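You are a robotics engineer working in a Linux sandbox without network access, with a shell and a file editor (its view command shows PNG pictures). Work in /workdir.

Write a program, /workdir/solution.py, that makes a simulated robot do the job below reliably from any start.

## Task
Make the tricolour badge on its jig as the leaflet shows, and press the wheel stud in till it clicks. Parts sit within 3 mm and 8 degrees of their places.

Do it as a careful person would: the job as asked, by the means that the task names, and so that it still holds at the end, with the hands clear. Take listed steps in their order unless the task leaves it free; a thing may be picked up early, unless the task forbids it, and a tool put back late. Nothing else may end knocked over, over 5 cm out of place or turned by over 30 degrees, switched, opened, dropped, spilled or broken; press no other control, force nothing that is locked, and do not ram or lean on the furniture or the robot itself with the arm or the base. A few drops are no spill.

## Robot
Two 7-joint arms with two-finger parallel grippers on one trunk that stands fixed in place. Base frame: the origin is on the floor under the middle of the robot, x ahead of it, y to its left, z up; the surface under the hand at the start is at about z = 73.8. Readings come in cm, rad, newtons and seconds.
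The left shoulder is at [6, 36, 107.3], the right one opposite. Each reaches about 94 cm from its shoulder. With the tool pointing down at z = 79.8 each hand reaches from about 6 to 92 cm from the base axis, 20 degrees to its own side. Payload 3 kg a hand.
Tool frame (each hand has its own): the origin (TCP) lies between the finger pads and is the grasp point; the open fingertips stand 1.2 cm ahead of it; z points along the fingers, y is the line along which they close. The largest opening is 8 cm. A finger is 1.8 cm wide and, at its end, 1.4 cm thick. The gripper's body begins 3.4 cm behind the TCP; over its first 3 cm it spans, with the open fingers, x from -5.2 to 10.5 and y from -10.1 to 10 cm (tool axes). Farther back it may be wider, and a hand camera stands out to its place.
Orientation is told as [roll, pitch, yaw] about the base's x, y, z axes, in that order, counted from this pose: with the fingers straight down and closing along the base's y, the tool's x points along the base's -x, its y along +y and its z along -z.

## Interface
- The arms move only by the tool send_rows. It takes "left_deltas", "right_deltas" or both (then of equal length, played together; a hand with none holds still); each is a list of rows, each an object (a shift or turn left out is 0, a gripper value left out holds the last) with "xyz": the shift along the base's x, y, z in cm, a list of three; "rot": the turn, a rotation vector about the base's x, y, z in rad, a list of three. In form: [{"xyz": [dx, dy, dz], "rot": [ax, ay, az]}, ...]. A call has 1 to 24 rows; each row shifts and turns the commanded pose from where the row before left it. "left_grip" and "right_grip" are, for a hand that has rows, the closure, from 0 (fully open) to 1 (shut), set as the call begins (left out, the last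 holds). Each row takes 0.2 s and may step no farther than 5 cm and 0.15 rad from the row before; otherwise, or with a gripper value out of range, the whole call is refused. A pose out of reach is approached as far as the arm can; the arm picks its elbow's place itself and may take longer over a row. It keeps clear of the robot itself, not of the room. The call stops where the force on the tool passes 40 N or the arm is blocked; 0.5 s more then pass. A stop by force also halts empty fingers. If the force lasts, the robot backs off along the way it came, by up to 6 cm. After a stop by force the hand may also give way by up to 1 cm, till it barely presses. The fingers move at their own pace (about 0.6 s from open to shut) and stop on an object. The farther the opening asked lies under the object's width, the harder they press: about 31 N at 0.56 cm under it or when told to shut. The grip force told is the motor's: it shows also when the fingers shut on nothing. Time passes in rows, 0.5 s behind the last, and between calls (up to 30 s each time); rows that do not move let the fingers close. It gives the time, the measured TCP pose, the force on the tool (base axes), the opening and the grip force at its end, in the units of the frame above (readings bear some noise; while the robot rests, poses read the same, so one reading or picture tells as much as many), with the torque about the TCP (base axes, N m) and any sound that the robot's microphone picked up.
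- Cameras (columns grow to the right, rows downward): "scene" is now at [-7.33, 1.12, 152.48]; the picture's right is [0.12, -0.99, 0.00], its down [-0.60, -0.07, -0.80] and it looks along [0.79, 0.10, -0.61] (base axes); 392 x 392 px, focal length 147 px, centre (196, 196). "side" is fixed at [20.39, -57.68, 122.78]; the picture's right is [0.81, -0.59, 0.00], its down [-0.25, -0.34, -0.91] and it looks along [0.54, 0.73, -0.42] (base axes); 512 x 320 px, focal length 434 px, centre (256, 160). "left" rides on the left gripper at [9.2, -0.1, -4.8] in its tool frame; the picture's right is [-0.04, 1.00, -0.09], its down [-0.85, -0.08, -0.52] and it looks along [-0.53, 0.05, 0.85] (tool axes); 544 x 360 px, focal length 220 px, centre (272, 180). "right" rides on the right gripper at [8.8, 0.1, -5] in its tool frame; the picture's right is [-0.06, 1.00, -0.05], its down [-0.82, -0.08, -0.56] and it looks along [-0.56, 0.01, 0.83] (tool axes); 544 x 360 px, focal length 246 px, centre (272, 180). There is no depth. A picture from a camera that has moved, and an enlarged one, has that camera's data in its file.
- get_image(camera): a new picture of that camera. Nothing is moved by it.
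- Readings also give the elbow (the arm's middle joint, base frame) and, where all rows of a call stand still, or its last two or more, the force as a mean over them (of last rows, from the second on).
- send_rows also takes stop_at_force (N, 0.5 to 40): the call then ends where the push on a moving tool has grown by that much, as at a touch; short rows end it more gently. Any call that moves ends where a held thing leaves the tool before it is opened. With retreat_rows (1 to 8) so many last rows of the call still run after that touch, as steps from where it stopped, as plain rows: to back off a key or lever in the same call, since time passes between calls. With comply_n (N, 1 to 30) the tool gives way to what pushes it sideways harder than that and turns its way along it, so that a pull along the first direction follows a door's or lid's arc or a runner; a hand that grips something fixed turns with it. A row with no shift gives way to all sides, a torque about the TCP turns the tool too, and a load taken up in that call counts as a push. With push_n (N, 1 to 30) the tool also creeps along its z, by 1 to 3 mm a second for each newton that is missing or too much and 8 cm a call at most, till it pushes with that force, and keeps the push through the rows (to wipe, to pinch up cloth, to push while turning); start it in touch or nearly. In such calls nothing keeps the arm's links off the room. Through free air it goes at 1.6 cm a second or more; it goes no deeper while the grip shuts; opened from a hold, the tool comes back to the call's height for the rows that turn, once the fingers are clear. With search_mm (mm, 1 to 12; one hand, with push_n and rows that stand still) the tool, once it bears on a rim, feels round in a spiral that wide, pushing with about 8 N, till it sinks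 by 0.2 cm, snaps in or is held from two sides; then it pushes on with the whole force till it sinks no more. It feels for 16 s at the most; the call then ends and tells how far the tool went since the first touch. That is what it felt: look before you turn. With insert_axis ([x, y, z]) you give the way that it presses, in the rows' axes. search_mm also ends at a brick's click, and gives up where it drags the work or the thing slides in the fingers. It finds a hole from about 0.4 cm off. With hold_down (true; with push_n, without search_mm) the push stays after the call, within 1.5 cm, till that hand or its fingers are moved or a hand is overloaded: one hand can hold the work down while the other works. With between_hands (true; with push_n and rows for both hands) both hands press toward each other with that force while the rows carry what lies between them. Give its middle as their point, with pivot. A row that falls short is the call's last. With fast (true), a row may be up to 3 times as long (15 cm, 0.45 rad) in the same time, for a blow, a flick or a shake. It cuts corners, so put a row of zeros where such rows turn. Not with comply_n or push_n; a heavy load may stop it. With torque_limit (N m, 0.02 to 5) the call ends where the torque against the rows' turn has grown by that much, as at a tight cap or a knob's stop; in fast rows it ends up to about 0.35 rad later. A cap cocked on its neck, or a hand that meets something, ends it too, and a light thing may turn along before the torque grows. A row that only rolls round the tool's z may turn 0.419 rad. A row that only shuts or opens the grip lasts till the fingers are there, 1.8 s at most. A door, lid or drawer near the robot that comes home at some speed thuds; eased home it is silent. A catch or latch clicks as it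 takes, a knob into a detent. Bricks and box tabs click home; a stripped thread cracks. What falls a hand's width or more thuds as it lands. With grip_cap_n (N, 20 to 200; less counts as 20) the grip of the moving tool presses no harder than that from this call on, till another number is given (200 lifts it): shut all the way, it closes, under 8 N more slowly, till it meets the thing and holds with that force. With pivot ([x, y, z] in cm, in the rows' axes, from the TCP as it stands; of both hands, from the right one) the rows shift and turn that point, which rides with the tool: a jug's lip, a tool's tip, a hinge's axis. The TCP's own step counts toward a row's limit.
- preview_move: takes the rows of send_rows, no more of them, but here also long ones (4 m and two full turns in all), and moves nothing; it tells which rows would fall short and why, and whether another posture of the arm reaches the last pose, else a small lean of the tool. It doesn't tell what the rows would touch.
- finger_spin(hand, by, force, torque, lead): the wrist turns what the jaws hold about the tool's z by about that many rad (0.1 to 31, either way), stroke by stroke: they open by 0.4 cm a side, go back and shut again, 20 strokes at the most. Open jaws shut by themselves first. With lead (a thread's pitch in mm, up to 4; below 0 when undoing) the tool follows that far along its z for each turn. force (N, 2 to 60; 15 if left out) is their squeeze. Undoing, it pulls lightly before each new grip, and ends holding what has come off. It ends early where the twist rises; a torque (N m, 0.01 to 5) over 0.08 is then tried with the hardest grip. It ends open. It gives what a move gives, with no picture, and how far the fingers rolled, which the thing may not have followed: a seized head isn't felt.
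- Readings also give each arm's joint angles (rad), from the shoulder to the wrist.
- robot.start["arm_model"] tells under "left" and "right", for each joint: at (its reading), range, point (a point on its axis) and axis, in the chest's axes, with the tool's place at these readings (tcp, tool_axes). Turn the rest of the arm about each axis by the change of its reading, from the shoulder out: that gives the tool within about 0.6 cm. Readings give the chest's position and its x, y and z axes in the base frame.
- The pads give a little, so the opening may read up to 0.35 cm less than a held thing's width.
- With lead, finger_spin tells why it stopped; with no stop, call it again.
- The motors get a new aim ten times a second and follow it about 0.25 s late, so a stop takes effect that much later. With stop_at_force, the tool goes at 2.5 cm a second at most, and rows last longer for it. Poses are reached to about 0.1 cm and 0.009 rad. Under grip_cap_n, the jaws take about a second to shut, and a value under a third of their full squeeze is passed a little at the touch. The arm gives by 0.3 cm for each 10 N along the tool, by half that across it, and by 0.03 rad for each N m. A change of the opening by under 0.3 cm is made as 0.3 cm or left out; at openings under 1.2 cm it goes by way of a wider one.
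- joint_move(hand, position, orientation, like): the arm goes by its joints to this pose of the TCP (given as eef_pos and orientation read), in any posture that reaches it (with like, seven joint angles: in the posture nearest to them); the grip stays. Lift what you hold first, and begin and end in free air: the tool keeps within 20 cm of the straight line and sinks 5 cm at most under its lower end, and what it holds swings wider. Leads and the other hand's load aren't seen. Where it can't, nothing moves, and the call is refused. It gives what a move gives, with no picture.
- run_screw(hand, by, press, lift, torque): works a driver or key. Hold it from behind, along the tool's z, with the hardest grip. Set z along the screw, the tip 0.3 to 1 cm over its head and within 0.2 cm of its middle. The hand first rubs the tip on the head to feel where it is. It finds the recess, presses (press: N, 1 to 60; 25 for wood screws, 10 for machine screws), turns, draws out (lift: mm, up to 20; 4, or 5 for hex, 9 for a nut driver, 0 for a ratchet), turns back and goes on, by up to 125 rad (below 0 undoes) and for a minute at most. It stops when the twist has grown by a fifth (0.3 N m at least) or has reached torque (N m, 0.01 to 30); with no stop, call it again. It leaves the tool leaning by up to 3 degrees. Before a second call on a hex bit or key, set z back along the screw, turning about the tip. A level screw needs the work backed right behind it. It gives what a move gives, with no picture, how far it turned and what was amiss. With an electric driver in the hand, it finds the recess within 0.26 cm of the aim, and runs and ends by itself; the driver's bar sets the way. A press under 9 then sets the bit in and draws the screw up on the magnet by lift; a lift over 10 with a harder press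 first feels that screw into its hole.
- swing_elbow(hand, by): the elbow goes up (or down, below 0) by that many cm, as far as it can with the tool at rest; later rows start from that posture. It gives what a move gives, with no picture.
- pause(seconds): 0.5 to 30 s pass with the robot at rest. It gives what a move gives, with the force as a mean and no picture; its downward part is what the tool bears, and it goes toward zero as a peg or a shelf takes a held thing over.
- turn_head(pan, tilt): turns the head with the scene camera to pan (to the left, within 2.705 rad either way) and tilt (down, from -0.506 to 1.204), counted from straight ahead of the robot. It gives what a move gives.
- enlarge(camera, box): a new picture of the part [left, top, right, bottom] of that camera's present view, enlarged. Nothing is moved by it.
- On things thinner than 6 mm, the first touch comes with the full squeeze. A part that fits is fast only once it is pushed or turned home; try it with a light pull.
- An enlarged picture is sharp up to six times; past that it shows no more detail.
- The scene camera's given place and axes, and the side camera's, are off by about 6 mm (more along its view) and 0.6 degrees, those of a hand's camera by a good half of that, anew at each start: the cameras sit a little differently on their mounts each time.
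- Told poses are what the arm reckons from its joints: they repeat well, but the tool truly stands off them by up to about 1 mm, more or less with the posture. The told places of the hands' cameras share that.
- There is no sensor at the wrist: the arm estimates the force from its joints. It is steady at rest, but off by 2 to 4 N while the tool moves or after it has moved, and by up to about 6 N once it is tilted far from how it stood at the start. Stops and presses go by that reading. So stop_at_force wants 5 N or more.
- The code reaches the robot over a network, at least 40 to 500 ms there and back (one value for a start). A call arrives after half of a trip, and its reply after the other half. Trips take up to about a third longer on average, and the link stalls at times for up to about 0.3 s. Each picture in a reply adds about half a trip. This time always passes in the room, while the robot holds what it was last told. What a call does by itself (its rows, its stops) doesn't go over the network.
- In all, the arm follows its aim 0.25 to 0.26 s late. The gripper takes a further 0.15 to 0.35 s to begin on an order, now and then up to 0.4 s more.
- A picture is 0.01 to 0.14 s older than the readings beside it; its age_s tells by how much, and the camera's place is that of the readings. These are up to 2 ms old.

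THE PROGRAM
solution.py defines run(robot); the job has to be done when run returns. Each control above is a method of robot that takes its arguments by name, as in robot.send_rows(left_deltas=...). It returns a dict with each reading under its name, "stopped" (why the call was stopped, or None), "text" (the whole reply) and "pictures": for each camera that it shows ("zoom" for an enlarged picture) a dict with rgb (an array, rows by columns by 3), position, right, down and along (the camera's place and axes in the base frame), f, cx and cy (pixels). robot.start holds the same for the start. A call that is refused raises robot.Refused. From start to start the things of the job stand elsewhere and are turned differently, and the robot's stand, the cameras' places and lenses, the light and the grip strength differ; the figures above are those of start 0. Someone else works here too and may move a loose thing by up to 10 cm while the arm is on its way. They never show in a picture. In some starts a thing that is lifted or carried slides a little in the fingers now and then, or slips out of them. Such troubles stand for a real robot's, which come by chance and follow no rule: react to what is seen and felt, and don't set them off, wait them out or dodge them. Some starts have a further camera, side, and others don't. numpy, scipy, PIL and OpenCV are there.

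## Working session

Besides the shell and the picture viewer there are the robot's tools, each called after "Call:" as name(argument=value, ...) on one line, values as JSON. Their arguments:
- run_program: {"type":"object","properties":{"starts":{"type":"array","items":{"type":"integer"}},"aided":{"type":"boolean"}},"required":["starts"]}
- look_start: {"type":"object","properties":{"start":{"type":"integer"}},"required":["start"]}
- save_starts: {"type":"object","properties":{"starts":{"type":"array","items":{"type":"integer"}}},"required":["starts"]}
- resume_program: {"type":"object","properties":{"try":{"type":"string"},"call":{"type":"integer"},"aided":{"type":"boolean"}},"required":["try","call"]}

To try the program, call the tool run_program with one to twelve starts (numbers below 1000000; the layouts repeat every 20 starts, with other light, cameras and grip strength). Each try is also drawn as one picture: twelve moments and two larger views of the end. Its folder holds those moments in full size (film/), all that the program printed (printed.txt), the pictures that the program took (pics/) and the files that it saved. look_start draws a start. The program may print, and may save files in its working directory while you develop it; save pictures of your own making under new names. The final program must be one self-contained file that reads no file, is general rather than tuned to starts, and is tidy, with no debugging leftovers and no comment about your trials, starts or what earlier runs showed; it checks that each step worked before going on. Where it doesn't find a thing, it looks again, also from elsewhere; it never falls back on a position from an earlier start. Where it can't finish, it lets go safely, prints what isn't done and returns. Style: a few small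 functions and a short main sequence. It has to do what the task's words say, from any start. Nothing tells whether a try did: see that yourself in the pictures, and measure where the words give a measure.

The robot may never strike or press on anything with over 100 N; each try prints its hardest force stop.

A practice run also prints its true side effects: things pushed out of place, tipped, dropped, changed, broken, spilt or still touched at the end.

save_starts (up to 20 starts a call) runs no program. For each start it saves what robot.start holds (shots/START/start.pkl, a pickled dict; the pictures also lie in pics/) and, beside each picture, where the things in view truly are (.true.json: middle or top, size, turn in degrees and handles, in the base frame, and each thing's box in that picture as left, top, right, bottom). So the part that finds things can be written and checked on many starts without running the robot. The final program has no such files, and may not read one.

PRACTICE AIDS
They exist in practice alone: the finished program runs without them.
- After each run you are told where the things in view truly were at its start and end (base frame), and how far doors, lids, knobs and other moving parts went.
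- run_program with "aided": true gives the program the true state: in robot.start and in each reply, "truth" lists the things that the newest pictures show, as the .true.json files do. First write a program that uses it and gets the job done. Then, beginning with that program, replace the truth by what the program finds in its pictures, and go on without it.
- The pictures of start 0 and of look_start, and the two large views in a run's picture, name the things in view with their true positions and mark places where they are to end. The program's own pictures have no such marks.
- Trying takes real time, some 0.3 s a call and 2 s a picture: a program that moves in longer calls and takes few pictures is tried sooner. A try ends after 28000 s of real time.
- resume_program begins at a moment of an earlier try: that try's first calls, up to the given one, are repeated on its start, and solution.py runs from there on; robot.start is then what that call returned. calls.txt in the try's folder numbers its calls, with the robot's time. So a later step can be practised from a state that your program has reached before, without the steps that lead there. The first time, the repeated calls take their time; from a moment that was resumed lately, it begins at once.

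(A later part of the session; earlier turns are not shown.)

```bash
cd /workdir && cat src/a_geometry.py src/b_shapes.py src/d_arm.py
```

```text
"""Builds the tricolour badge on its jig: back, tails, fans, rosettes, wheel stud.

Every thing has a mesh, whose pose is fitted to the pictures of the hand cameras: first by its
colour, then by its edges. Lengths are in cm, angles in rad, poses are 4 x 4 matrices.
"""
import itertools
from collections import namedtuple
from contextlib import suppress
from copy import copy
from functools import lru_cache

import cv2
import numpy as np
from numpy.lib.stride_tricks import sliding_window_view
from scipy.linalg import eigvalsh
from scipy.ndimage import gaussian_filter
from scipy.spatial.transform import Rotation

# ---------------------------------------------------------------- poses

DEG = np.pi / 180
UP = np.array([0.0, 0.0, 1.0])
DOWN = np.diag([-1.0, 1.0, -1.0, 1.0])

# How far a fit may shift a pose along x, y, z and turn it about them.
FREE = (1, 1, 1, 0.3, 0.3, 0.3)
LEVEL = (1, 1, 1, 0.002, 0.002, 0.3)
NEARLY_LEVEL = (1, 1, 1, 0.005, 0.005, 0.3)
SLIDING = (1, 1, 0.003, 0.002, 0.002, 0.1)
UNTURNED = (1, 1, 1, 0.003, 0.003, 0.003)


def pose(shift=(0, 0, 0), rotvec=(0, 0, 0)):
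    frame = np.eye(4)
    frame[:3, :3] = cv2.Rodrigues(np.array(rotvec, float))[0]
    frame[:3, 3] = shift
    return frame


def shifted(x=0.0, y=0.0, z=0.0):
    return pose((x, y, z))


def turned(x=0.0, y=0.0, z=0.0):
    return pose(rotvec=(x, y, z))


def raised(frame, height):
    return shifted(z=height) @ frame


def distance(a, b):
    return np.linalg.norm(a[:3, 3] - b[:3, 3])


def inverse(frame):
    return np.linalg.inv(frame)


def apply(frame, points):
    return np.asarray(points) @ frame[:3, :3].T + frame[:3, 3]


def unit(vectors):
    return vectors / (np.linalg.norm(vectors, axis=-1, keepdims=True) + 1e-12)


def wrap(angle):
    return (angle + np.pi) % (2 * np.pi) - np.pi


def nudged(frame, step):
    """The pose shifted by step[:3] and turned about its own origin by step[3:], in base axes."""
    result = pose(rotvec=step[3:]) @ frame
    result[:3, 3] = frame[:3, 3] + step[:3]
    return result


def step_between(start, goal):
    turn = Rotation.from_matrix(goal[:3, :3] @ start[:3, :3].T).as_rotvec()
    return np.r_[goal[:3, 3] - start[:3, 3], turn]


# ---------------------------------------------------------------- meshes
# A solid is an array of closed loops (loop, corner, xyz); neighbouring loops are joined by faces.


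def lathe(profile, sides=32):
    """Revolves (radius, height) pairs about z."""
    a = np.arange(sides) * 2 * np.pi / sides
    return np.array([np.c_[r * np.cos(a), r * np.sin(a), np.full(sides, z)] for r, z in profile])


def capped(*loops):
    loops = np.array(loops, float)
    first, last = (np.broadcast_to(loop.mean(0), loop.shape) for loop in loops[[0, -1]])
    return np.array([first, *loops, last])


def level(outline, z):
    return np.c_[outline, np.full(len(outline), z)]


def prism(outline, bottom, top):
    return capped(level(outline, bottom), level(outline, top))


def mirrored(half):
    return list(half) + [(x, -y) for x, y in half[::-1] if y]


def rectangle(x0, x1, y0, y1):
    return [(x0, y0), (x1, y0), (x1, y1), (x0, y1)]


def box(x0, x1, y0, y1, bottom, top):
    return prism(rectangle(x0, x1, y0, y1), bottom, top)


def slab(x0, x1, y0, y1, bottom, top, radius):
    """A box with rounded edges."""
    x, z = (radius - arc(radius, np.arange(4) * 30 * DEG)).T
    rings = [*zip(z, bottom + x), *zip(x, top - z)]
    return capped(*(level(rectangle(x0 + d, x1 - d, y0 + d, y1 - d), height) for d, height in rings))


def arc(radius, angles):
    return np.c_[radius * np.cos(angles), radius * np.sin(angles)]


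class Shape:
    """A rigid thing made of solids, with points sampled along their edges, and of covers, which only hide."""

    def __init__(self, solids, spacing=0.15, covers=()):
        self.solids, self.covers = list(solids), list(covers)
        self.vertices, quads, edges = connect(self.solids + self.covers)
        self.middle = (self.vertices.min(0) + self.vertices.max(0)) / 2
        self.radius = np.linalg.norm(self.vertices - self.middle, axis=1).max()
        corners = self.vertices[quads]
        normals = np.cross(corners[:, 2] - corners[:, 0], corners[:, 3] - corners[:, 1])
        real, normals = np.linalg.norm(normals, axis=1) > 1e-7, unit(normals)
        self.triangles = np.concatenate([corners[real][:, :3], corners[real][:, [0, 2, 3]]])

        edges = edges[edges[:, 0] < sum(solid.size for solid in self.solids) / 3]
        edges = edges[np.sort(np.unique(self.vertices[edges[:, :2]].mean(1).round(4), axis=0, return_index=True)[1])]
        length = np.linalg.norm(self.vertices[edges[:, 1]] - self.vertices[edges[:, 0]], axis=1)
        cosine = normals[edges[:, 2:]].prod(1).sum(1)
        counts = np.ceil(length / spacing).astype(int) * (real[edges[:, 2:]].all(1) & (cosine < 0.9995) & (length > 0.03))
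        share = np.concatenate([(np.arange(n) + 0.5) / n for n in counts if n])[:, None]
        start, end = self.vertices[edges[:, :2].repeat(counts, 0).T]
        faces = edges[:, 2:].repeat(counts, 0)
        self.points, self.tangents = start + share * (end - start), unit(end - start)
        self.sharp = cosine.repeat(counts) < 0.8
        widths = 2 * np.linalg.norm(np.cross(corners.mean(1)[faces] - start[:, None], self.tangents[:, None]), axis=2)
        self.faces = normals[faces] * widths[..., None]


def connect(solids):
    """The solids' vertices, their faces as four vertex numbers, and their edges as two vertex and two face numbers."""
    vertices, quads, edges = np.empty((0, 3)), np.empty((0, 4), int), []
    for solid in solids:
        v = len(vertices) + np.arange(solid.size // 3).reshape(solid.shape[:2])
        w, f = np.roll(v, -1, 1), v[:-1] - len(vertices) + len(quads)
        vertices = np.r_[vertices, solid.reshape(-1, 3)]
        quads = np.r_[quads, np.dstack([v[:-1], w[:-1], w[1:], v[1:]]).reshape(-1, 4)]
        edges += [np.dstack([v[1:-1], w[1:-1], f[:-1], f[1:]]), np.dstack([v[:-1], v[1:], f, np.roll(f, 1, 1)])]
    return vertices, quads, np.concatenate([table.reshape(-1, 4) for table in edges])


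# ---------------------------------------------------------------- the things of the job


def pleats(inner, outer, angles):
    heights = np.where(np.arange(len(angles)) % 2, 0.7, 0.1)
    return np.stack([np.c_[arc(radius, angles), heights] for radius in (inner, outer)], 1)


def rosette_shape(count, radius, hub, hole, foot):
    return Shape([
        pleats(hub, radius + 0.07, np.linspace(0, 2 * np.pi, 2 * count + 1)),
        lathe([(foot, 0), (radius, 0), (radius, 0.087), (hub, 0.087)], 48),
        lathe([(hub, 0.087), (hub, 0.7), (hole + 0.08, 0.7), (hole, 0.62), (hole, -0.55),
               (foot - 0.12, -0.55), (foot, -0.43), (foot, 0)], 24)], 0.2)


def fan_shape():
    share = np.linspace(-1, 1, 27)
    inner, outer = arc(1.33, 0.967 * share), arc(3.95, 1.02 * share)
    sheet = np.stack([level(inner, 0), level(outer, 0), level(outer, 0.09), level(inner, 0.09)], 1)
    eyelet = lathe([(0.458, 0.65), (0.458, 0.705), (0.27, 0.705), (0.27, 0)], 20) + [FAN_EYELET, 0, 0]
    return Shape([pleats(1.34, 4.01, 0.988 * share), capped(*sheet), eyelet], 0.2)


def tail_shape():
    outline = mirrored([*arc(0.58, np.arange(4) * 30 * DEG), (-0.37, 0.585), (-1.8, 1), (-10, 1), (-9, 0)])
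    eyelet = lathe([(0.27, 0.3), (0.53, 0.3), (0.53, 0.31), (0.27, 0.31), (0.27, 0.3), (0.53, 0.3)], 20)
    return Shape([prism(outline, 0, 0.3), eyelet], 0.1)


def back_shape():
    def pin(x, y, z, height):
        return lathe([(0, 0), (0.22, 0), (0.22, height - 0.11), (0.12, height), (0, height)], 12) + [x, y, z]

    bar = rectangle(0.75, 1.45, -1.8, 1.8)
    return Shape([
        lathe([(0.34, 0), (2.7, 0), (2.7, 0.69), (0.44, 0.69), (0.34, 0.6), (0.34, 0)], 48),
        prism(mirrored([(-1.5, 2.33), (-3.37, 2.58), (-3.97, 0.81)]), 0.003, 0.22),
        capped(level(rectangle(0.87, 1.33, -1.68, 1.68), -0.6), level(bar, -0.48), level(bar, 0)),
        *(pin(x, y, 0.69, 0.56) for x, y in arc(FAN_EYELET, FAN_TURNS)),
        *(pin(*seat[:3, 3], 0.46) for seat in TAIL_SEATS.values()),
        *(apply(turned(z=a + np.pi), box(1.56, 2.62, -0.03, 0.03, 0.69, 1.1)) for a in FAN_TURNS)])


def stud_shape():
    return Shape([lathe([(0.29, 0), (1.2, 0), (1.2, 0.7), (1.1, 0.8), (0, 0.8)]),
                  lathe([(0, -2.6), (0.17, -2.6), (0.29, -2.48), (0.29, 0)], 20),
                  lathe([(0.85, 0.8), (0.85, 0.805), (0, 0.805)])], 0.1)


def slotted_block(origin):
    outer, slot = rectangle(-3.57, 2.29, -2.25, 2.25), rectangle(0.68, 1.46, -1.85, 1.85)
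    return np.array([level(slot, -0.8), level(outer, -0.8), level(outer, 0), level(slot, 0), level(slot, -0.8)]) + origin


def jig_shape():
    steps = mirrored([(0.8, 1.5), (0.8, 1.22), (0.68, 1.1), (0.2, 1.1)])
    rest = capped(*[[(-0.4, y, -0.8), (0.4, y, -0.8), (0.4, y, z), (-0.4, y, z)] for z, y in steps])
    return Shape([slab(-15.15, 4.83, -6.8, 6.8, -JIG_HEIGHT, -0.79, 0.28), slotted_block(0),
                  *(apply(seat @ shifted(-7.5, 0, -0.235), rest) for seat in TAIL_SEATS.values())], 0.25)


def tail_board_shape():
    risers = [box(x - 0.37, x + 0.37, y - 0.7, y + 0.7, 0.9, 1.8) for x in (-1.4, -8.0) for y in (-4.8, 0, 4.8)]
    return Shape([slab(-10.75, 10.75, -7.5, 7.5, 0, 0.95, 0.15), slotted_block([7.2, 0, 1.75]), *risers], 0.3)


def rosette_board_shape():
    def tube(x, y, outer, inner, top):
        return lathe([(inner, 0.9), (outer, 0.9), (outer, top), (inner, top), (inner, 0.9)], 16) + [x, y, 0]

    holders = [tube(-6.2, -4.8, 1.7, 1.33, 1.88), tube(1.4, -4.8, 1.1, 0.73, 1.88), tube(7.6, -4.8, 0.8, 0.36, 3.7),
               *(tube(x, 4.8, 0.8, 0, 1.8) for x in (-7.2, -0.4, 6.4))]
    return Shape([slab(-10.75, 10.75, -9.5, 9.5, 0, 0.95, 0.15), *holders], 0.3)


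def fingers_shape(gap):
    pad = [(-0.9, -0.57), (0.9, -0.57), (0.9, 0.86), (0.66, 1.2), (-0.66, 1.2), (-0.9, 0.86)]
    link = capped(level(rectangle(-0.9, 0.9, 0.78, 1.44), -0.57),
                  *(level(rectangle(-1.05, 1.05, 1.76, 2.55), z) for z in (-2.23, -3.4)))
    finger = [prism(pad, 0, 0.95)[..., [0, 2, 1]], prism(pad, 0.95, 1.44)[..., [0, 2, 1]], link]
    return Shape([(solid + [0, gap / 2, 0]) * [1, side, 1] for side in (1, -1) for solid in finger], 0.1)


JIG_HEIGHT = 3.5
FAN_EYELET = 2.145
FAN_TURNS = np.array([0, 120, -120]) * DEG
TAIL_SEATS = {"green": pose((-2.94, -1.91, 0.22), (0, 0, 14 * DEG)),
              "white": pose((-3.44, 0, 0.22)),
              "orange": pose((-2.94, 1.91, 0.22), (0, 0, -14 * DEG))}


FINGERTIP = 1.2  # ahead of the TCP
LEANS = (0, -10, 10, -20, 20, -27, 27, -33, 33, -39, 39, -45, 45)
UPRIGHT, NEVER = (-10, 20), (1, 0)  # ranges of leans
OVERTURNED = pose((0, 0, 0.7), (np.pi, 0, 0))

# A grip is the tool's pose in the part's frame, the width between the pads, how little it is liked,
# and whether it is fine enough to seat the part with; other grips only lay it down elsewhere.
Grip = namedtuple("Grip", "frame width cost fine")


def pinches(point, heading, width, cost=0.0, leans=LEANS, fine=UPRIGHT, depth=FINGERTIP):
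    """Grips with the pads, depth cm ahead of the TCP, on a point: from above or leaning, and either way round."""
    return [Grip(pose(point, (0, 0, (heading + half) * DEG)) @ DOWN @ turned(y=lean * DEG) @ shifted(z=-depth),
                 width, cost + abs(lean) / 20, fine[0] <= lean <= fine[1]) for lean in leans for half in (0, 180)]


def headings(step, start=0, end=360):
    return [turned(z=a * DEG) for a in np.arange(start, end, step)]


def tilts(*angles):
    """No tilt, and each of these angles in every direction."""
    rings = [arc(a * DEG, np.arange(0, 360, 60 / k) * DEG) for k, a in enumerate(angles, 1)]
    return [np.eye(4)] + [turned(x, y) for ring in rings for x, y in ring]


class Thing:
    """Something to be found. It lies with one of its turns and leans, its middle about level cm over the table."""

    def __init__(self, name, shape, look, turns, leans=(np.eye(4),), level=2.0, slack=LEVEL):
        self.name, self.shape, self.look, self.level, self.slack = name, shape, look, level, slack
        self.attitudes = [lean @ turn for lean in leans for turn in turns]
        self.outlines = turns[::1 + (len(turns) - 1) // 24]
        self.tumbled = []
        self.pose = None

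    def middle(self):
        return apply(self.pose, self.shape.middle)

    def spans(self, frame, margin=0.0):
        """Whether that pose lies over this thing or its margin."""
        if self.pose is None or frame is None:
            return False
        corners, point = self.shape.vertices, (inverse(self.pose) @ frame)[:3, 3]
        return ((corners.min(0) - margin < point) & (point < corners.max(0) + margin))[:2].all()


class Part(Thing):
    """A part of the badge. It belongs on any one of its seats, which are poses in its support's frame.

    It is let go at one of its releases, counted from the seat; the later ones leave more room for the hand.
    Its anchor is the point that goes onto a pin or into a hole.
    Its host is the loose rosette, if any, that has the hole; once well in that, it goes onward cm farther.
    After a fall it may lie in one of its tumbled attitudes; on its face it is taken by one of its back grips.
    The fingertips aim to pass a thin part by its bite, unless they meet what it lies on.
    """

    def __init__(self, name, shape, look, turns, *leans, support, seats, grips, has_face=True, on_edge=(), pleated=False,
                 bite=0.0, anchor=(0, 0, 0), host=None, onward=0.0, rest=None, releases=(shifted(z=0.08),)):
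        super().__init__(name, shape, look, turns, *leans, slack=FREE)
        sides = [np.eye(4), OVERTURNED][:1 + has_face]
        self.tumbled = [[lean @ turn @ side for lean in tilts(12, 24, 38) for turn in turns] for side in sides]
        self.tumbled[0] += [turn @ side for side in on_edge for turn in turns]
        self.back_grips = [Grip(side @ grip.frame, grip.width, grip.cost, False) for grip in grips for side in sides[1:]]
        self.support, self.seats, self.grips, self.pleated, self.bite = support, seats, grips, pleated, bite
        self.anchor, self.host, self.onward, self.rest, self.releases = anchor, host, onward, rest, releases
        self.tried = []

    def times_tried(self, tool):
        """How often the hand has set out for about that pose on account of this part."""
        return sum(distance(tool, other) < 3 and np.sum(tool[:3, :3] * other[:3, :3]) > 2.8 for other in self.tried)

    def apart(self, a, b):
        """How far two poses of the part are from each other, where it is most."""
        return np.linalg.norm(apply(a - b, self.shape.vertices), axis=1).max()


def back_part(jig):
    rim = [grip for z in (0.05, 0.3) for heading in (0, -12, 12)
           for grip in pinches((0, 0, z), heading, 5.36, 2 * z + abs(heading) / 20)]
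    pins = [grip for a in FAN_TURNS for grip in pinches((*arc(-1.07, a)[0], 0.75), a / DEG, 4.0, 4, fine=NEVER)]
    return Part("back", back_shape(), "black", headings(10), tilts(11, 22),
                support=jig, seats=[np.eye(4)], grips=rim + pins)


def tail_part(colour, back):
    grips = [grip for x in np.linspace(-9, -2.4, 7) for grip in pinches((x, 0, -0.15), 0, 2.0, abs(x + 5.7), fine=(-10, 10))]
    grips += [grip for a in (0, -25, 25)
              for grip in pinches((*arc(0.4, a * DEG)[0], -0.15), a, 1.2, 4 + abs(a) / 25, fine=NEVER)]
    return Part(colour + " tail", tail_shape(), colour, headings(3), support=back, seats=[TAIL_SEATS[colour]],
                grips=grips, bite=0.18, has_face=False, on_edge=[turned(x=a * DEG) for a in (-84, -68, -52, 52, 68, 84)],
                rest=apply(TAIL_SEATS[colour], (-7.5, 0, 0)), releases=[pose((0, 0, 0.08), (0, 6 * DEG, 0))])


def fan_part(back):
    grips = [grip for z in (0.12, 0.36) for a in (0, -13, 13, -26, 26)
             for grip in pinches((*arc(2.46, a * DEG)[0], z), 90 + a, 2.96, 2 * z + abs(a) / 15,
                                 fine=UPRIGHT if abs(a) < 20 else NEVER)]
    on_edge = [turned(x=tilt * DEG) @ turned(z=a * DEG) for tilt in (60, 90, 120) for a in (60, 90, 120, 270)]
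    releases = [pose((0.8, 0, 0.08), (0, -a * DEG, 0)) @ shifted(-0.8) for a in (0, 4, 7, 10)]
    return Part("fan", fan_shape(), "orange pleats", headings(3), tilts(14), support=back, grips=grips, on_edge=on_edge,
                seats=[pose((0, 0, 0.69), (0, 0, a)) for a in FAN_TURNS], pleated=True, anchor=(FAN_EYELET, 0, 0),
                releases=releases)


def rosette_part(name, shape, look, pleat_count, width, back, height, host=None):
    grips = [grip for z in (0.15, 0.35) for heading in range(0, 180, 15)
             for grip in pinches((0, 0, z), heading, width, 2 * z)]
    pitch = 360 / pleat_count
    return Part(name, shape, look, headings(pitch / 4, 0, pitch), tilts(8, 16, 24, 32), support=back,
                seats=[shifted(z=height) @ turn for turn in headings(10)], grips=grips, pleated=True, host=host)


def stud_part(back, rosette):
    """The stud is round, so its frame is always rolled to have y level; its fine grips close along y."""
    leans = (0, -20, -30, -40, -45, -50, -55, -70, -90, -110, -125, -140, 50, 70, 90, 110, 125, 140)
    across = [grip for depth in (0.6, 0.95) for grip in pinches((0, 0, 0.4), 0, 2.4, depth, leans, (-55, 0), depth)]
    askew = [Grip(shifted(z=z) @ turned(y=-70 * DEG) @ grip.frame, width, grip.cost, False)
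             for heading, z, width in ((20, 0.4, 2.5), (35, 0.4, 2.6), (48, 0.4, 2.8), (70, -0.7, 3.7), (90, -0.8, 3.6))
             for side in (1, -1) for grip in pinches((0, 0, 0), side * heading, width, 6 + heading / 45, depth=0.7)]
    lying = [turn @ turned(y=a * DEG) for a in (90, 70) for turn in headings(7.5)]
    stud = Part("wheel stud", stud_shape(), "navy", lying + [np.eye(4), DOWN],
                support=back, seats=[shifted(z=2.79) @ turn for turn in headings(10)], grips=across + askew,
                has_face=False, host=rosette, onward=1.65, releases=[shifted(z=0.3)])
    stud.back_grips = [grip._replace(frame=DOWN @ grip.frame) for heading in range(0, 180, 15)
                       for grip in pinches((0, 0, 1.5), heading, 0.58, fine=NEVER)]
    return stud


def badge_layers(jig):
    """The parts in the leaflet's order, with those together that lie side by side."""
    back = back_part(jig)
    large = rosette_part("large rosette", rosette_shape(28, 2.73, 0.896, 0.694, 1.234), "white pleats",
                         28, 5.5, back, 1.39)
    small = rosette_part("small rosette", rosette_shape(20, 1.82, 0.543, 0.343, 0.645), "green",
                         20, 3.7, back, 2.09, large)
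    return [[back], [tail_part(colour, back) for colour in TAIL_SEATS], [fan_part(back) for _ in FAN_TURNS],
            [large], [small], [stud_part(back, small)]]


# ---------------------------------------------------------------- room to move


class Setback(Exception):
    """A step didn't work; it may be tried again."""


class Relief:
    """The height of the table and of what stands on it, from (shape, pose) pairs."""
    CORNER, CELL, SIZE = np.array([15.0, -80.0]), 0.1, np.array([1100, 1600])

    def __init__(self, table, bodies):
        triangles = np.concatenate([apply(frame, shape.triangles) for shape, frame in bodies])
        self.heights = paint(np.full(self.SIZE[::-1], table, np.float32),
                             (triangles[..., :2] - self.CORNER) / self.CELL, triangles[..., 2].max(1))

    def under(self, points):
        columns, rows = np.clip(np.rint((points[:, :2] - self.CORNER) / self.CELL).astype(int), 0, self.SIZE - 1).T
        return self.heights[rows, columns]

    def clearance(self, frame, points):
        """How far the points, given in that frame, stay above it."""
        points = apply(frame, points)
        return (points[:, 2] - self.under(points)).min()


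def lattice(step, *spans):
    """Points on the faces of a box."""
    points = np.stack(np.meshgrid(*(np.linspace(a, b, 2 + int((b - a) / step)) for a, b in spans)), -1).reshape(-1, 3)
    return points[(points[:, :, None] == np.array(spans)).any((1, 2))]


HAND_BODY = np.concatenate([lattice(0.9, *spans) for spans in (
    ((-1.8, 1.8), (-10.3, 10.3), (-5, -3.2)), ((-2.6, 2.6), (-10.5, 10.5), (-7, -5)),
    ((-3.4, 3.4), (-10.5, 10.5), (-10, -7)), ((-5.4, -2.5), (-2.3, 2.3), (-9, -3.6)),
    ((3.4, 8), (-0.8, 0.8), (-9, -6)), ((8, 10.9), (-2.2, 2.2), (-7, -4.1)),
    ((8, 12.8), (-2.2, 2.2), (-9, -6)), ((-5.5, 5.5), (-5.5, 5.5), (-26, -10.5)))])
KNUCKLE = lattice(0.9, (-5.5, 5.5), (-5.5, 5.5), (-5, 0))  # the lower half of the joint at the forearm's end
KNUCKLE_BEHIND, KNUCKLE_BESIDE = 20.7, 8.8  # its place, from the TCP and from the tool's axis


@lru_cache(None)
def hand_points(gap, margin=0.0):
    """Points on the hand in the tool frame, with a margin round the fingers."""
    finger = np.concatenate([lattice(0.25, (-x - margin, x + margin), (y0, y1 + margin), z) for x, y0, y1, z in (
        (0.66, 0, 1.44, (1.1, 1.2)), (0.9, 0, 1.44, (-0.6, 0.9)), (1.0, 0.8, 1.9, (-1.6, -1.0)), (1.05, 1.3, 2.55, (-3, -1.9)))])
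    finger[:, 1] += gap / 2
    return np.concatenate([finger, finger * [1, -1, 1], HAND_BODY])


# ---------------------------------------------------------------- arms


class Arm:
    """One arm with its gripper and its camera. Its load is the part in its fingers, at held in the tool frame."""

    def __init__(self, robot, name):
        self.robot, self.name, self.reading = robot, name, robot.start
        model = robot.start["arm_model"][name]
        self.shoulder = np.add(robot.start["chest position"], model["point"][0])
        self.mid_roll = np.mean(model["range"][6])
        self.home = pose((44, 1.1 * self.shoulder[1], self.shoulder[2])) @ DOWN
        self.lens = robot.start["pictures"][name]
        self.mount = inverse(self.tool) @ camera_pose(self.lens)
        self.correction = np.eye(4)
        self.load, self.held = None, None

    @property
    def tool(self):
        turn = Rotation.from_euler("xyz", self.reading[self.name + "_orientation"])
        return pose(self.reading[self.name + "_eef_pos"], turn.as_rotvec()) @ DOWN

    @property
    def gap(self):
        return self.reading[self.name + "_finger_gap"]

    @property
    def push(self):
        return self.reading[self.name + "_ft_force"][2]

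    def carrying_to(self, frame):
        """The tool pose that brings the load to that pose."""
        return frame @ inverse(self.held)

    def easy_yaw(self, frame):
        return np.arctan2(*(frame[:2, 3] - self.shoulder[:2])[::-1]) - self.mid_roll

    def coordinates(self, frame):
        """A tool pose as position, lean and yaw, the yaw counted within the wrist's range."""
        x, y, z = frame[:3, 2]
        lean = unit(np.array([y, -x, 0])) * np.arctan2(np.hypot(x, y), -z)
        upright = turned(*-lean) @ frame @ DOWN
        yaw = self.easy_yaw(frame) + wrap(np.arctan2(upright[1, 0], upright[0, 0]) - self.easy_yaw(frame))
        return np.r_[frame[:3, 3], lean[:2], yaw]

    def knuckle(self, frame):
        """About where the knuckle is at a tool pose, with the forearm pointing steeply down."""
        wrist, axis = apply(frame, -KNUCKLE_BEHIND * UP), frame[:3, 2]
        ahead = unit((wrist - self.shoulder) * [1, 1, 0])
        hinge = unit(np.cross(ahead - 2 * UP, axis))
        return pose(wrist + KNUCKLE_BESIDE * np.cross(hinge, axis) * np.sign(hinge @ np.cross(UP, ahead)))

    def strain(self, frame):
        """How awkward a tool pose is; infinite where it is out of reach."""
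        to_wrist = apply(frame, -KNUCKLE_BEHIND * UP) - self.shoulder
        along = to_wrist @ frame[:3, 2]
        stretch = np.hypot(along, np.sqrt(to_wrist @ to_wrist - along ** 2) - KNUCKLE_BESIDE)
        roll = abs(self.coordinates(frame)[5] - self.easy_yaw(frame))
        return max(stretch - 67, 0) / 4 + (roll / 2.7) ** 4 if stretch < 71.3 and roll < 2.8 else np.inf

    def path(self, start, goal, shift, turn):
        """Poses from start to goal, at most shift cm and turn rad apart."""
        a, b = self.coordinates(start), self.coordinates(goal)
        count = 1 + int(max(np.linalg.norm((b - a)[:3]) / shift, (np.linalg.norm((b - a)[3:5]) + abs(b - a)[5]) / turn))
        return [pose(c[:3], (*c[3:5], 0)) @ turned(z=c[5]) @ DOWN for c in np.linspace(a, b, count + 1)]

    def rows(self, goals, shift, turn):
        """Rows through the goals, with a row at rest at each corner."""
        poses = [p for start, goal in zip([self.tool, *goals], goals) for p in self.path(start, goal, shift, turn)]
        steps = [step_between(a, b) for a, b in zip(poses, poses[1:])]
        return [{"xyz": step[:3].tolist(), "rot": step[3:].tolist()} for step in steps]

    def reaches(self, *goals):
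        try:
            reply = self.robot.preview_move(**{self.name + "_deltas": self.rows(goals, 60, 1.4)})
        except self.robot.Refused:
            return False
        return "fall short" not in reply["text"]

    def command(self, control, **arguments):
        """Runs a control that moves the arm, and returns why it was stopped, if it was."""
        try:
            self.reading = control(**arguments)
        except self.robot.Refused as refusal:
            raise Setback(refusal) from None
        return self.reading["stopped"]

    def send(self, rows, **options):
        return self.command(self.robot.send_rows, **{self.name + "_deltas": rows}, **options)

    def move(self, *goals, shift=3.0):
        rows = self.rows(goals, shift, 0.14)
        for first in range(0, len(rows), 24):
            if self.send(rows[first:first + 24]):
                raise Setback(self.reading["stopped"])

    def settle(self, goal):
        """Makes up for what a move has missed."""
        for _ in range(3):
            if distance(self.tool, goal) > 0.15:
                self.move(goal, shift=0.15)

    def feel(self, goal, shift, force=8):
        """Moves slowly to the goal, or till the tool meets that force; tells whether it got there."""
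        return not self.send(self.rows([goal], shift, 0.14)[:24], stop_at_force=force)

    def touch(self, goal, doubt=0.7):
        """Goes to the goal or till it rests on something; the last doubt cm very slowly, since that may be hard."""
        back = unit((self.tool - goal)[:3, 3])
        if self.feel(pose(doubt * back) @ goal, 0.2):
            free = self.push
            for left in np.arange(0, doubt - 0.1, 0.22)[::-1]:
                if self.push - free < 5:
                    self.move(pose(left * back) @ goal, shift=0.07)

    def creep(self, goal, height):
        """Feels its way down to the goal from that height, in stages that each make up for the last one's miss."""
        return all(self.feel(raised(goal, z), 0.12) for z in np.linspace(height, 0, 2 + int(height / 0.3)))

    def park(self, height):
        """Goes home by way of that height, and brings the elbow back upright."""
        self.move(raised(self.tool, max(height - self.tool[2, 3], 0)), self.home, shift=4.5)
        if abs(self.reading[self.name + "_elbow"][1] - self.shoulder[1]) > 10:
            self.command(self.robot.joint_move, hand=self.name, position=self.home[:3, 3].tolist(), orientation=[0, 0, 0],
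                         like=[0, -0.5, 0, 2.6, 0, 1.1, 0])

    def set_gap(self, gap):
        self.send([{}], grip_cap_n=20, **{self.name + "_grip": float(np.clip(1 - gap / 8, 0, 1))})

    def look(self, points, margin, blockers=()):
        """A view enlarged to the points and margin cm round them."""
        whole = View(self.lens, inverse(camera_pose(self.lens)) @ self.tool @ self.mount @ self.correction)
        pixels = np.clip(whole.project(points), 0, whole.size)
        share = (np.ptp(pixels, axis=0) + 2 * margin * whole.scale(points.mean(0))) / whole.size
        size = whole.size * np.clip(share.max(), 1 / 6, 1)
        corner = np.clip((pixels.min(0) + pixels.max(0) - size) / 2, 0, whole.size - size)
        reply = self.robot.enlarge(camera=self.name, box=[int(round(v)) for v in (*corner, *(corner + size))])
        return View(reply["pictures"]["zoom"], self.correction, [(fingers_shape(self.gap), self.tool), *blockers])

    def calibrate(self):
        """Finds where the camera really sits, from how it sees the open fingers."""
        self.set_gap(8)
        fingers = fingers_shape(self.gap)
        for yaw in (0, 0.5, -0.5):
            self.move(self.home @ turned(z=yaw), shift=4.5)
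            view = self.look(apply(self.tool, fingers.vertices[fingers.vertices[:, 2] > -1]), 1.5)
            view.blockers = []
            seen, score = best_pose(fingers, [self.tool @ shifted(0.5 * k, 0, -0.3 * k) for k in range(-4, 5)], view, 1.5, 0.3, UNTURNED)
            if score > CONFIRMED:
                self.correction = inverse(view.camera) @ self.tool @ inverse(seen) @ view.camera
                return
        raise Setback(f"the {self.name} camera doesn't show its fingers")
```

```bash
cd /workdir && cat src/f_job.py
```

```text
# ---------------------------------------------------------------- planning

SPARE = 1.0  # by how much the fingers are opened wider than a part, where there is room
ENTRY = 0.85  # how far above its goal a part touches nothing yet
Plan = namedtuple("Plan", "cost arm grip goal")


def crowding(relief, part, start, arm, grip):
    """How tight it is round the fingers at a grip, infinite if the arm would meet something, and the spare to come with."""
    tool = raised(start @ grip.frame, part.bite + np.clip(-relief.clearance(start, part.shape.vertices), 0, 0.25))
    if relief.clearance(arm.knuckle(tool), KNUCKLE) >= 0:
        for cost, spare, margin in ((0, SPARE, 0.8), (0.5, SPARE, 0.4), (2, 0.6, 0.3), (3.5, 0.55, 0.12)):
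            if relief.clearance(tool, hand_points(grip.width + spare, margin)) >= 0:
                snags = relief.clearance(tool, hand_points(grip.width)) < 0
                return cost + 3 * snags, spare
    return np.inf, SPARE


def plans(bench, relief, part, start, goals, grips, count):
    """The easiest ways, that many at most, to take a part from its start to one of the goals."""
    picks = [(grip.cost + arm.strain(start @ grip.frame) + part.times_tried(start @ grip.frame), arm, grip)
             for grip in grips if part.times_tried(start @ grip.frame) < 4 for arm in bench.arms]
    found = []
    for cost, arm, grip in sorted(picks, key=cost_of):
        if cost >= (found[-1].cost if len(found) == count else np.inf):
            break
        cost += crowding(relief, part, start, arm, grip)[0]
        yaw, places = arm.coordinates(start @ grip.frame)[5], [goal @ grip.frame for goal in goals if cost < np.inf]
        costs = [cost + arm.strain(place) + 0.2 * abs(arm.coordinates(place)[5] - yaw) + 0.6 * part.times_tried(place) for place in places]
        for k in np.argsort(costs):
            if costs[k] < np.inf and relief.clearance(places[k], hand_points(grip.width + 0.3)) > -0.03:
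                found = sorted(found + [Plan(costs[k], arm, grip, goals[k])], key=cost_of)[:count]
                break
    return found


def cost_of(option):
    return option[0]


def seating_plans(bench, relief, part, start, count):
    grips, seats = [grip for grip in part.grips if grip.fine], bench.free_seats(part)
    found = [plan._replace(cost=plan.cost + 0.7 * rank) for rank, release in enumerate(part.releases)
             for plan in plans(bench, relief, part, start, [seat @ release for seat in seats], grips, count)]
    return sorted(found, key=cost_of)[:count]


def resting_places(bench, relief, part, attitude):
    """Poses in that attitude, turned every way, just above a bare place."""
    spot, lying = free_spot(bench, relief), attitude @ pose(-part.shape.middle)
    lift = 0.1 + part.bite - apply(lying, part.shape.vertices)[:, 2].min()
    return [spot @ turn @ raised(lying, lift) for turn in headings(30)]


def detour_plans(bench, relief, part):
    """Ways to lay the part down where it can be taken afresh and brought to its seat."""
    rests = resting_places(bench, relief, part, part.attitudes[0])
    onward = [(plan.cost, rest) for rest in rests for plan in seating_plans(bench, relief, part, rest, 1)]
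    if not onward:
        raise Setback("no hand can get at its seat")
    rests = [rest for _, rest in sorted(onward, key=cost_of)]
    for goals in (rests[:4], rests[4:]):
        yield from plans(bench, relief, part, part.pose, goals, part.grips, 10)


def overturning_plans(bench, relief, part):
    """Ways to let a part that lies on its face go from a level hand, tipped well past its edge; else to bring it into the open."""
    spot = raised(free_spot(bench, relief), 6.2)
    tools = [spot @ turn @ DOWN @ turned(y=90 * DEG) for turn in headings(30)]
    options = [plans(bench, relief, part, part.pose, [tool @ inverse(grip.frame) for tool in tools], [grip], 1)
               for grip in part.back_grips if (tools[0] @ inverse(grip.frame))[2, 2] > 0.3]
    yield from sorted(itertools.chain(*options), key=lambda plan: plan.cost - 12 * plan.goal[2, 2])[:20]
    yield from plans(bench, relief, part, part.pose, resting_places(bench, relief, part, OVERTURNED), part.back_grips, 10)


def first_reachable(bench, part, options):
    for plan in options:
        give_way(bench, plan.arm)
        pick, place = part.pose @ plan.grip.frame, plan.goal @ plan.grip.frame
        if plan.arm.reaches(raised(pick, 7), pick, raised(place, 5), place):
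            part.tried += [pick, place]
            return plan
    return None


# ---------------------------------------------------------------- handling


def pick(bench, part, plan):
    """Looks at the part from close by and grips it, if the plan still suits how it lies."""
    arm, grip, planned = plan.arm, plan.grip, part.pose
    travel(bench, arm, raised(planned @ grip.frame, 5))
    arm.set_gap(grip.width + SPARE)
    if not measure(bench, arm, part, planned, 1.0) or distance(planned, part.pose) > 1:
        raise Setback("it isn't where it was")
    tool = part.pose @ grip.frame
    tightness, spare = crowding(bench.relief(part), part, part.pose, arm, grip)
    if arm.strain(tool) + tightness == np.inf:
        return False
    if spare < SPARE:
        arm.set_gap(grip.width + spare)
    upward = unit(UP - tool[2, 1] * tool[:3, 1])
    arm.move(pose(3 * upward) @ tool, shift=1.5)
    arm.touch(tool)
    if distance(arm.tool, tool) > 0.3 + part.bite:
        raise Setback("the fingers met something")
    arm.set_gap(0)
    if abs(arm.gap - grip.width) > (0.45 if grip.fine else 0.5 * grip.width):
        raise Setback("the fingers didn't get it")
    arm.load, arm.held = part, inverse(arm.tool) @ part.pose
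    arm.move(pose(1.5 * upward) @ arm.tool, shift=0.6)
    return True


def look_at_jig(bench, arm, part):
    hub = apply(bench.jig.pose, box(-5.5, 4.5, -4.5, 4.5, 0, 2).reshape(-1, 3))
    return arm.look(np.r_[hub, apply(part.pose, part.shape.vertices)], 0.5)


def check_jig(bench, arm, view, part):
    """Measures the jig behind the part, and the part's host. A camera that looks nearly level goes by the host alone."""
    jig, host, view = bench.jig, part.host, view.behind(standing([part]))
    hole = host and follow(host.shape, host.pose, view, 0.6, host.outlines, slack=NEARLY_LEVEL, lying=False)
    if hole is not None and view.camera[2, 2] > -0.4:
        seen = pose((hole - host.pose)[:3, 3]) @ jig.pose
    else:
        seen = follow(jig.shape, jig.pose, view, 1.0, jig.attitudes, slack=NEARLY_LEVEL, lying=False)
    if seen is None:
        whole = arm.look(apply(jig.pose, jig.shape.vertices), 1, standing([part]))
        seen = follow(jig.shape, jig.pose, whole, 1.0, jig.attitudes, slack=NEARLY_LEVEL, lying=False)
    if not bench.note(jig, seen):
        raise Setback("the jig isn't where it was")
    if host:
        bench.note(host, hole)


def check_back(bench, view):
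    """Notes a turn of the back within the play of its slot, as long as enough of it shows."""
    if bench.back in bench.joined and sum(part.pleated for part in bench.joined) < 2:
        view = view.behind(standing(bench.parts, bench.back))
        frame, score = fit_pose(bench.back.shape, bench.back.pose, view, np.geomspace(0.3, 0.04, 9), SLIDING)
        if score > FOUND and abs(step_between(bench.back.pose, frame)[5]) > 1.7 * DEG:
            bench.note(bench.back, frame)
            bench.set_joined(bench.back, True)


def check_hold(bench, arm):
    """Measures how the load sits in the fingers and, in the same picture, where the jig is."""
    part = arm.load
    part.pose = arm.tool @ arm.held
    view = look_at_jig(bench, arm, part)
    swung = [arm.tool @ turned(y=a * DEG) @ arm.held @ turn for a in range(-40, 41, 4) for turn in headings(4, -8, 9)]
    seen = follow(part.shape, part.pose, view.behind(standing([part.host] if part.host else [])), 1.0,
                  [pose(-frame[:3, 3]) @ frame for frame in swung], lying=False)
    if not bench.note(part, seen):
        raise Setback("it doesn't show in the fingers")
    arm.held = inverse(arm.tool) @ part.pose
    if view.eye[2] > bench.seats(part)[0][2, 3] + 4:
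        check_jig(bench, arm, view, part)


def line_up(bench, arm, goal):
    """Brings the load above its goal, which is given in the jig's frame. Returns the tool's pose for that goal."""
    def tool_at(height):
        return arm.carrying_to(raised(bench.play(arm.load) @ bench.jig.pose @ goal, height))

    for _ in range(5):
        arm.move(raised(arm.tool, max(tool_at(ENTRY)[2, 3] - arm.tool[2, 3], 0)), tool_at(ENTRY + 1.2), tool_at(ENTRY + 0.3), shift=1.0)
        arm.settle(tool_at(ENTRY + 0.3))
        check_hold(bench, arm)
        if arm.load.apart(arm.load.pose, tool_at(ENTRY + 0.3) @ arm.held) < 0.3:
            return tool_at(0)
    raise Setback("it keeps shifting")


def insert(bench, arm, release):
    """Lowers the load onto its pin or into its hole, trying a little beside it if it stays on the rim.

    Once it is in its host, it draws that to the badge's axis.
    """
    part, tool = arm.load, arm.carrying_to(raised(release, arm.load.onward))
    travel(bench, arm, raised(tool, max(2.5, 5.5 + bench.seats(part)[0][2, 3] - (tool @ arm.mount)[2, 3])))
    goal = inverse(bench.jig.pose) @ raised(release, part.onward)
    check_hold(bench, arm)
    for offset in 0.12 * np.array([(0, 0), (-1, 0), (1, 0), (-2, 0), (0, 1), (0, -1), (2, 0)]):
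        tool = line_up(bench, arm, pose(offset @ unit((goal @ inverse(arm.held))[:3, :2].T * [1, 1, 0])) @ goal)
        arm.creep(tool, ENTRY)
        check_hold(bench, arm)
        miss = apply(part.pose - bench.jig.pose @ goal, part.anchor)
        if miss[2] < 0.24 and np.hypot(*miss[:2]) < 0.8:
            if part.host:
                arm.creep(raised(inverse(bench.play(part)) @ tool, -part.onward), part.onward)
            return
    raise Setback("it doesn't go in")


def lay_down(bench, arm, goal):
    travel(bench, arm, raised(arm.carrying_to(goal), 2))
    arm.touch(arm.carrying_to(goal))


def let_go(arm):
    if arm.load:
        arm.load.pose, arm.load = arm.tool @ arm.held, None
    arm.set_gap(arm.gap + 0.6)
    arm.move(raised(arm.tool, 1.2), raised(arm.tool, 5), shift=0.8)


def sighting(bench, part, side):
    """Looks at a part on the jig from one side.

    Returns how well that view tells each direction, the anchor's miss weighted by that, and the turn off the seat.
    """
    viewpoint = bench.jig.pose @ shifted(-4, side, 8.5) @ DOWN
    arm = handier(bench, viewpoint)
    travel(bench, arm, viewpoint)
    view = look_at_jig(bench, arm, part)
    fits = (follow(part.shape, guess, view, 1.0, part.attitudes) for guess in (bench.nearest_seat(part), part.pose))
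    if not any(bench.note(part, frame) for frame in fits):
        raise Setback("it isn't where it was put")
    check_jig(bench, arm, view, part)
    check_back(bench, view)
    seat = bench.nearest_seat(part)
    ray = unit(apply(seat, part.anchor) - view.eye)
    trust = np.eye(3) - 0.98 * np.outer(ray, ray)
    return trust, trust @ apply(part.pose - seat, part.anchor), step_between(seat, part.pose)[3:]


def on_seat(bench, part):
    """Looks from two sides whether the part lies on a seat; the stud may still stand proud of it by its catch."""
    if distance(part.pose, bench.nearest_seat(part)) > 2:
        return False
    trusts, misses, turns = zip(*(sighting(bench, part, side) for side in (-5, 5)))
    miss, turn = np.linalg.solve(sum(trusts), sum(misses)), np.mean(turns, 0)
    swing = np.linalg.norm(np.cross(turn, part.shape.middle - part.anchor))
    if max(np.hypot(*miss[:2]), miss[2], swing) > (0.37 if part is bench.stud else 0.27) or max(abs(turn)) > 7 * DEG:
        return False
    has_play = part.host or any(other.host is part for other in bench.parts)
    settled = pose(part.anchor, turns[1] * UP) @ pose(np.negative(part.anchor))
    part.pose = shifted(*miss[:2] * bool(has_play)) @ bench.nearest_seat(part) @ settled
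    return True


def fingertip_poses(bench, point, leans):
    """Arms and tool poses that set the shut fingertips on a point, the easiest first."""
    options = [(grip.cost + arm.strain(grip.frame), arm, grip.frame)
               for heading in range(0, 180, 15) for grip in pinches(point, heading, 0, leans=leans) for arm in bench.arms]
    return [(arm, tool) for cost, arm, tool in sorted(options, key=cost_of) if cost < np.inf]


def way_out(relief, part, open_place):
    """A short slide where the part has most room, by preference toward the open place."""
    middle = part.middle()
    core = middle + 0.7 * (apply(part.pose, part.shape.points) - middle)
    least = min(relief.clearance(np.eye(4), core), 0) - 0.3

    def room(way):
        return next((k - 0.5 for k in range(1, 12) if relief.clearance(pose(k * way), core) < least), 11)

    inward = unit(open_place - middle)
    best = max(level(arc(1, np.arange(0, 360, 5) * DEG), 0), key=lambda way: room(way) * (2 + way @ inward))
    return best * min(room(best), 4)


def drag(bench, part):
    """Slides a part out of a tight place under the fingertips."""
    relief, own = bench.relief(part), Relief(0, standing([part]))
    slide = pose(way_out(relief, part, free_spot(bench, relief)[:3, 3]))
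    fingertips = lattice(0.1, (-0.6, 0.6), (-0.6, 0.6), (0, 0))
    points = part.middle() + sorted(np.unique(lattice(0.5, (-4, 4), (-4, 4), (0, 0)), axis=0), key=np.linalg.norm)
    for point in points[own.under(points) > 0]:
        for arm, tool in fingertip_poses(bench, point - UP * own.clearance(pose(point), fingertips), LEANS):
            if any(relief.clearance(p, hand_points(0)) < -0.1 for p in arm.path(tool, slide @ tool, 1, 1)):
                continue
            give_way(bench, arm)
            if arm.reaches(raised(tool, 7), tool, slide @ tool):
                travel(bench, arm, raised(tool, 5))
                arm.set_gap(0)
                arm.touch(tool)
                arm.send([{}] * 8, push_n=5)
                arm.send(arm.rows([slide @ arm.tool], 0.5, 0.14), push_n=5, stop_at_force=14)
                part.pose = pose((arm.tool - tool)[:3, 3]) @ part.pose
                arm.move(raised(arm.tool, 5))
                return
    raise Setback("no hand can get at it")


def move_part(bench, part):
    """Takes a part to its seat, or else to where that can be done from."""
    relief = bench.relief(part)
    direct = first_reachable(bench, part, seating_plans(bench, relief, part, part.pose, 10))
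    indirect = itertools.chain(detour_plans(bench, relief, part), overturning_plans(bench, relief, part))
    plan = direct or first_reachable(bench, part, indirect)
    if not plan:
        drag(bench, part)
        look_afresh(bench, part)
    elif pick(bench, part, plan):
        (insert if direct else lay_down)(bench, plan.arm, plan.goal)
        let_go(plan.arm)
        if not direct:
            find(bench, part)


def free_hands(bench):
    """Lays down what is still held, and takes the hands off the work."""
    for arm in bench.arms:
        if arm.load:
            arm.set_gap(0)
        if arm.load and arm.gap > 0.2:
            relief = bench.relief(arm.load)
            goal = free_spot(bench, relief) @ DOWN @ arm.held
            lay_down(bench, arm, raised(goal, 0.3 - relief.clearance(goal, arm.load.shape.vertices)))
        if arm.load or arm.tool[2, 3] < bench.table + 12:
            let_go(arm)


def press(bench):
    """Presses the stud with the shut fingertips, harder and harder. Tells whether it clicked."""
    relief = bench.relief(bench.stud)
    arm, tool = max(fingertip_poses(bench, apply(bench.stud.pose, (0, 0, 0.8)), LEANS[:3]),
                    key=lambda option: (relief.clearance(option[1], hand_points(0)) > 0.5, option[1][2, 2] < -0.999))
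    travel(bench, arm, raised(tool, 3))
    arm.set_gap(0)
    arm.move(raised(tool, 0.3), shift=1.0)
    free, heard = arm.push, ""
    for _ in range(20):
        clicked = "snap" in heard or "click" in heard
        if clicked or arm.push - free > 32:
            break
        arm.move(raised(arm.tool, -0.2), shift=0.1)
        heard = arm.reading["text"].partition("heard")[2]
    arm.move(raised(arm.tool, 4), shift=0.6)
    return clicked


def look_afresh(bench, part):
    """Frees the hands, then finds the jig, the boards near the part, and the part."""
    free_hands(bench)
    find(bench, bench.jig)
    bench.set_table(bench.table)
    for board in bench.boards:
        if board.spans(part.pose, margin=12):
            with suppress(Setback):
                find(bench, board)
    find(bench, part)


def install(bench, part):
    """Gets the part onto its seat, and the stud home as well. Tells whether it was there already."""
    lost, blind = part.pose is None, 0
    for attempt in range(20):
        try:
            if lost:
                look_afresh(bench, part)
                lost = False
            if not on_seat(bench, part):
                move_part(bench, part)
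            elif part is not bench.stud or press(bench):
                return attempt == 0
        except Setback as setback:
            print(f"{part.name}: {setback}")
            blind, lost = blind + lost, True
            if blind == 3:
                break
    raise Setback(f"the {part.name} isn't in its place")


def build_layer(bench, layer):
    """Installs parts that lie side by side, going round till each has been seen in place since the last was handled."""
    sound = 0
    for part in 5 * layer:
        bench.set_joined(part, False)
        sound = sound + 1 if install(bench, part) else 1
        bench.set_joined(part, True)
        if sound == len(layer):
            return
    raise Setback(f"the {layer[0].name} and its neighbours don't stay in their places")


def withdraw(bench):
    for _ in range(3):
        with suppress(Setback):
            free_hands(bench)
            give_way(bench)
            return
    print("Not done: the hands aren't back home.")


def run(robot):
    bench = Bench(robot)
    try:
        survey(bench)
        for layer in bench.layers:
            build_layer(bench, layer)
        print("The badge is made and its stud has clicked in.")
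    except Setback as setback:
        print(f"Not done: {setback}.")
    withdraw(bench)
```

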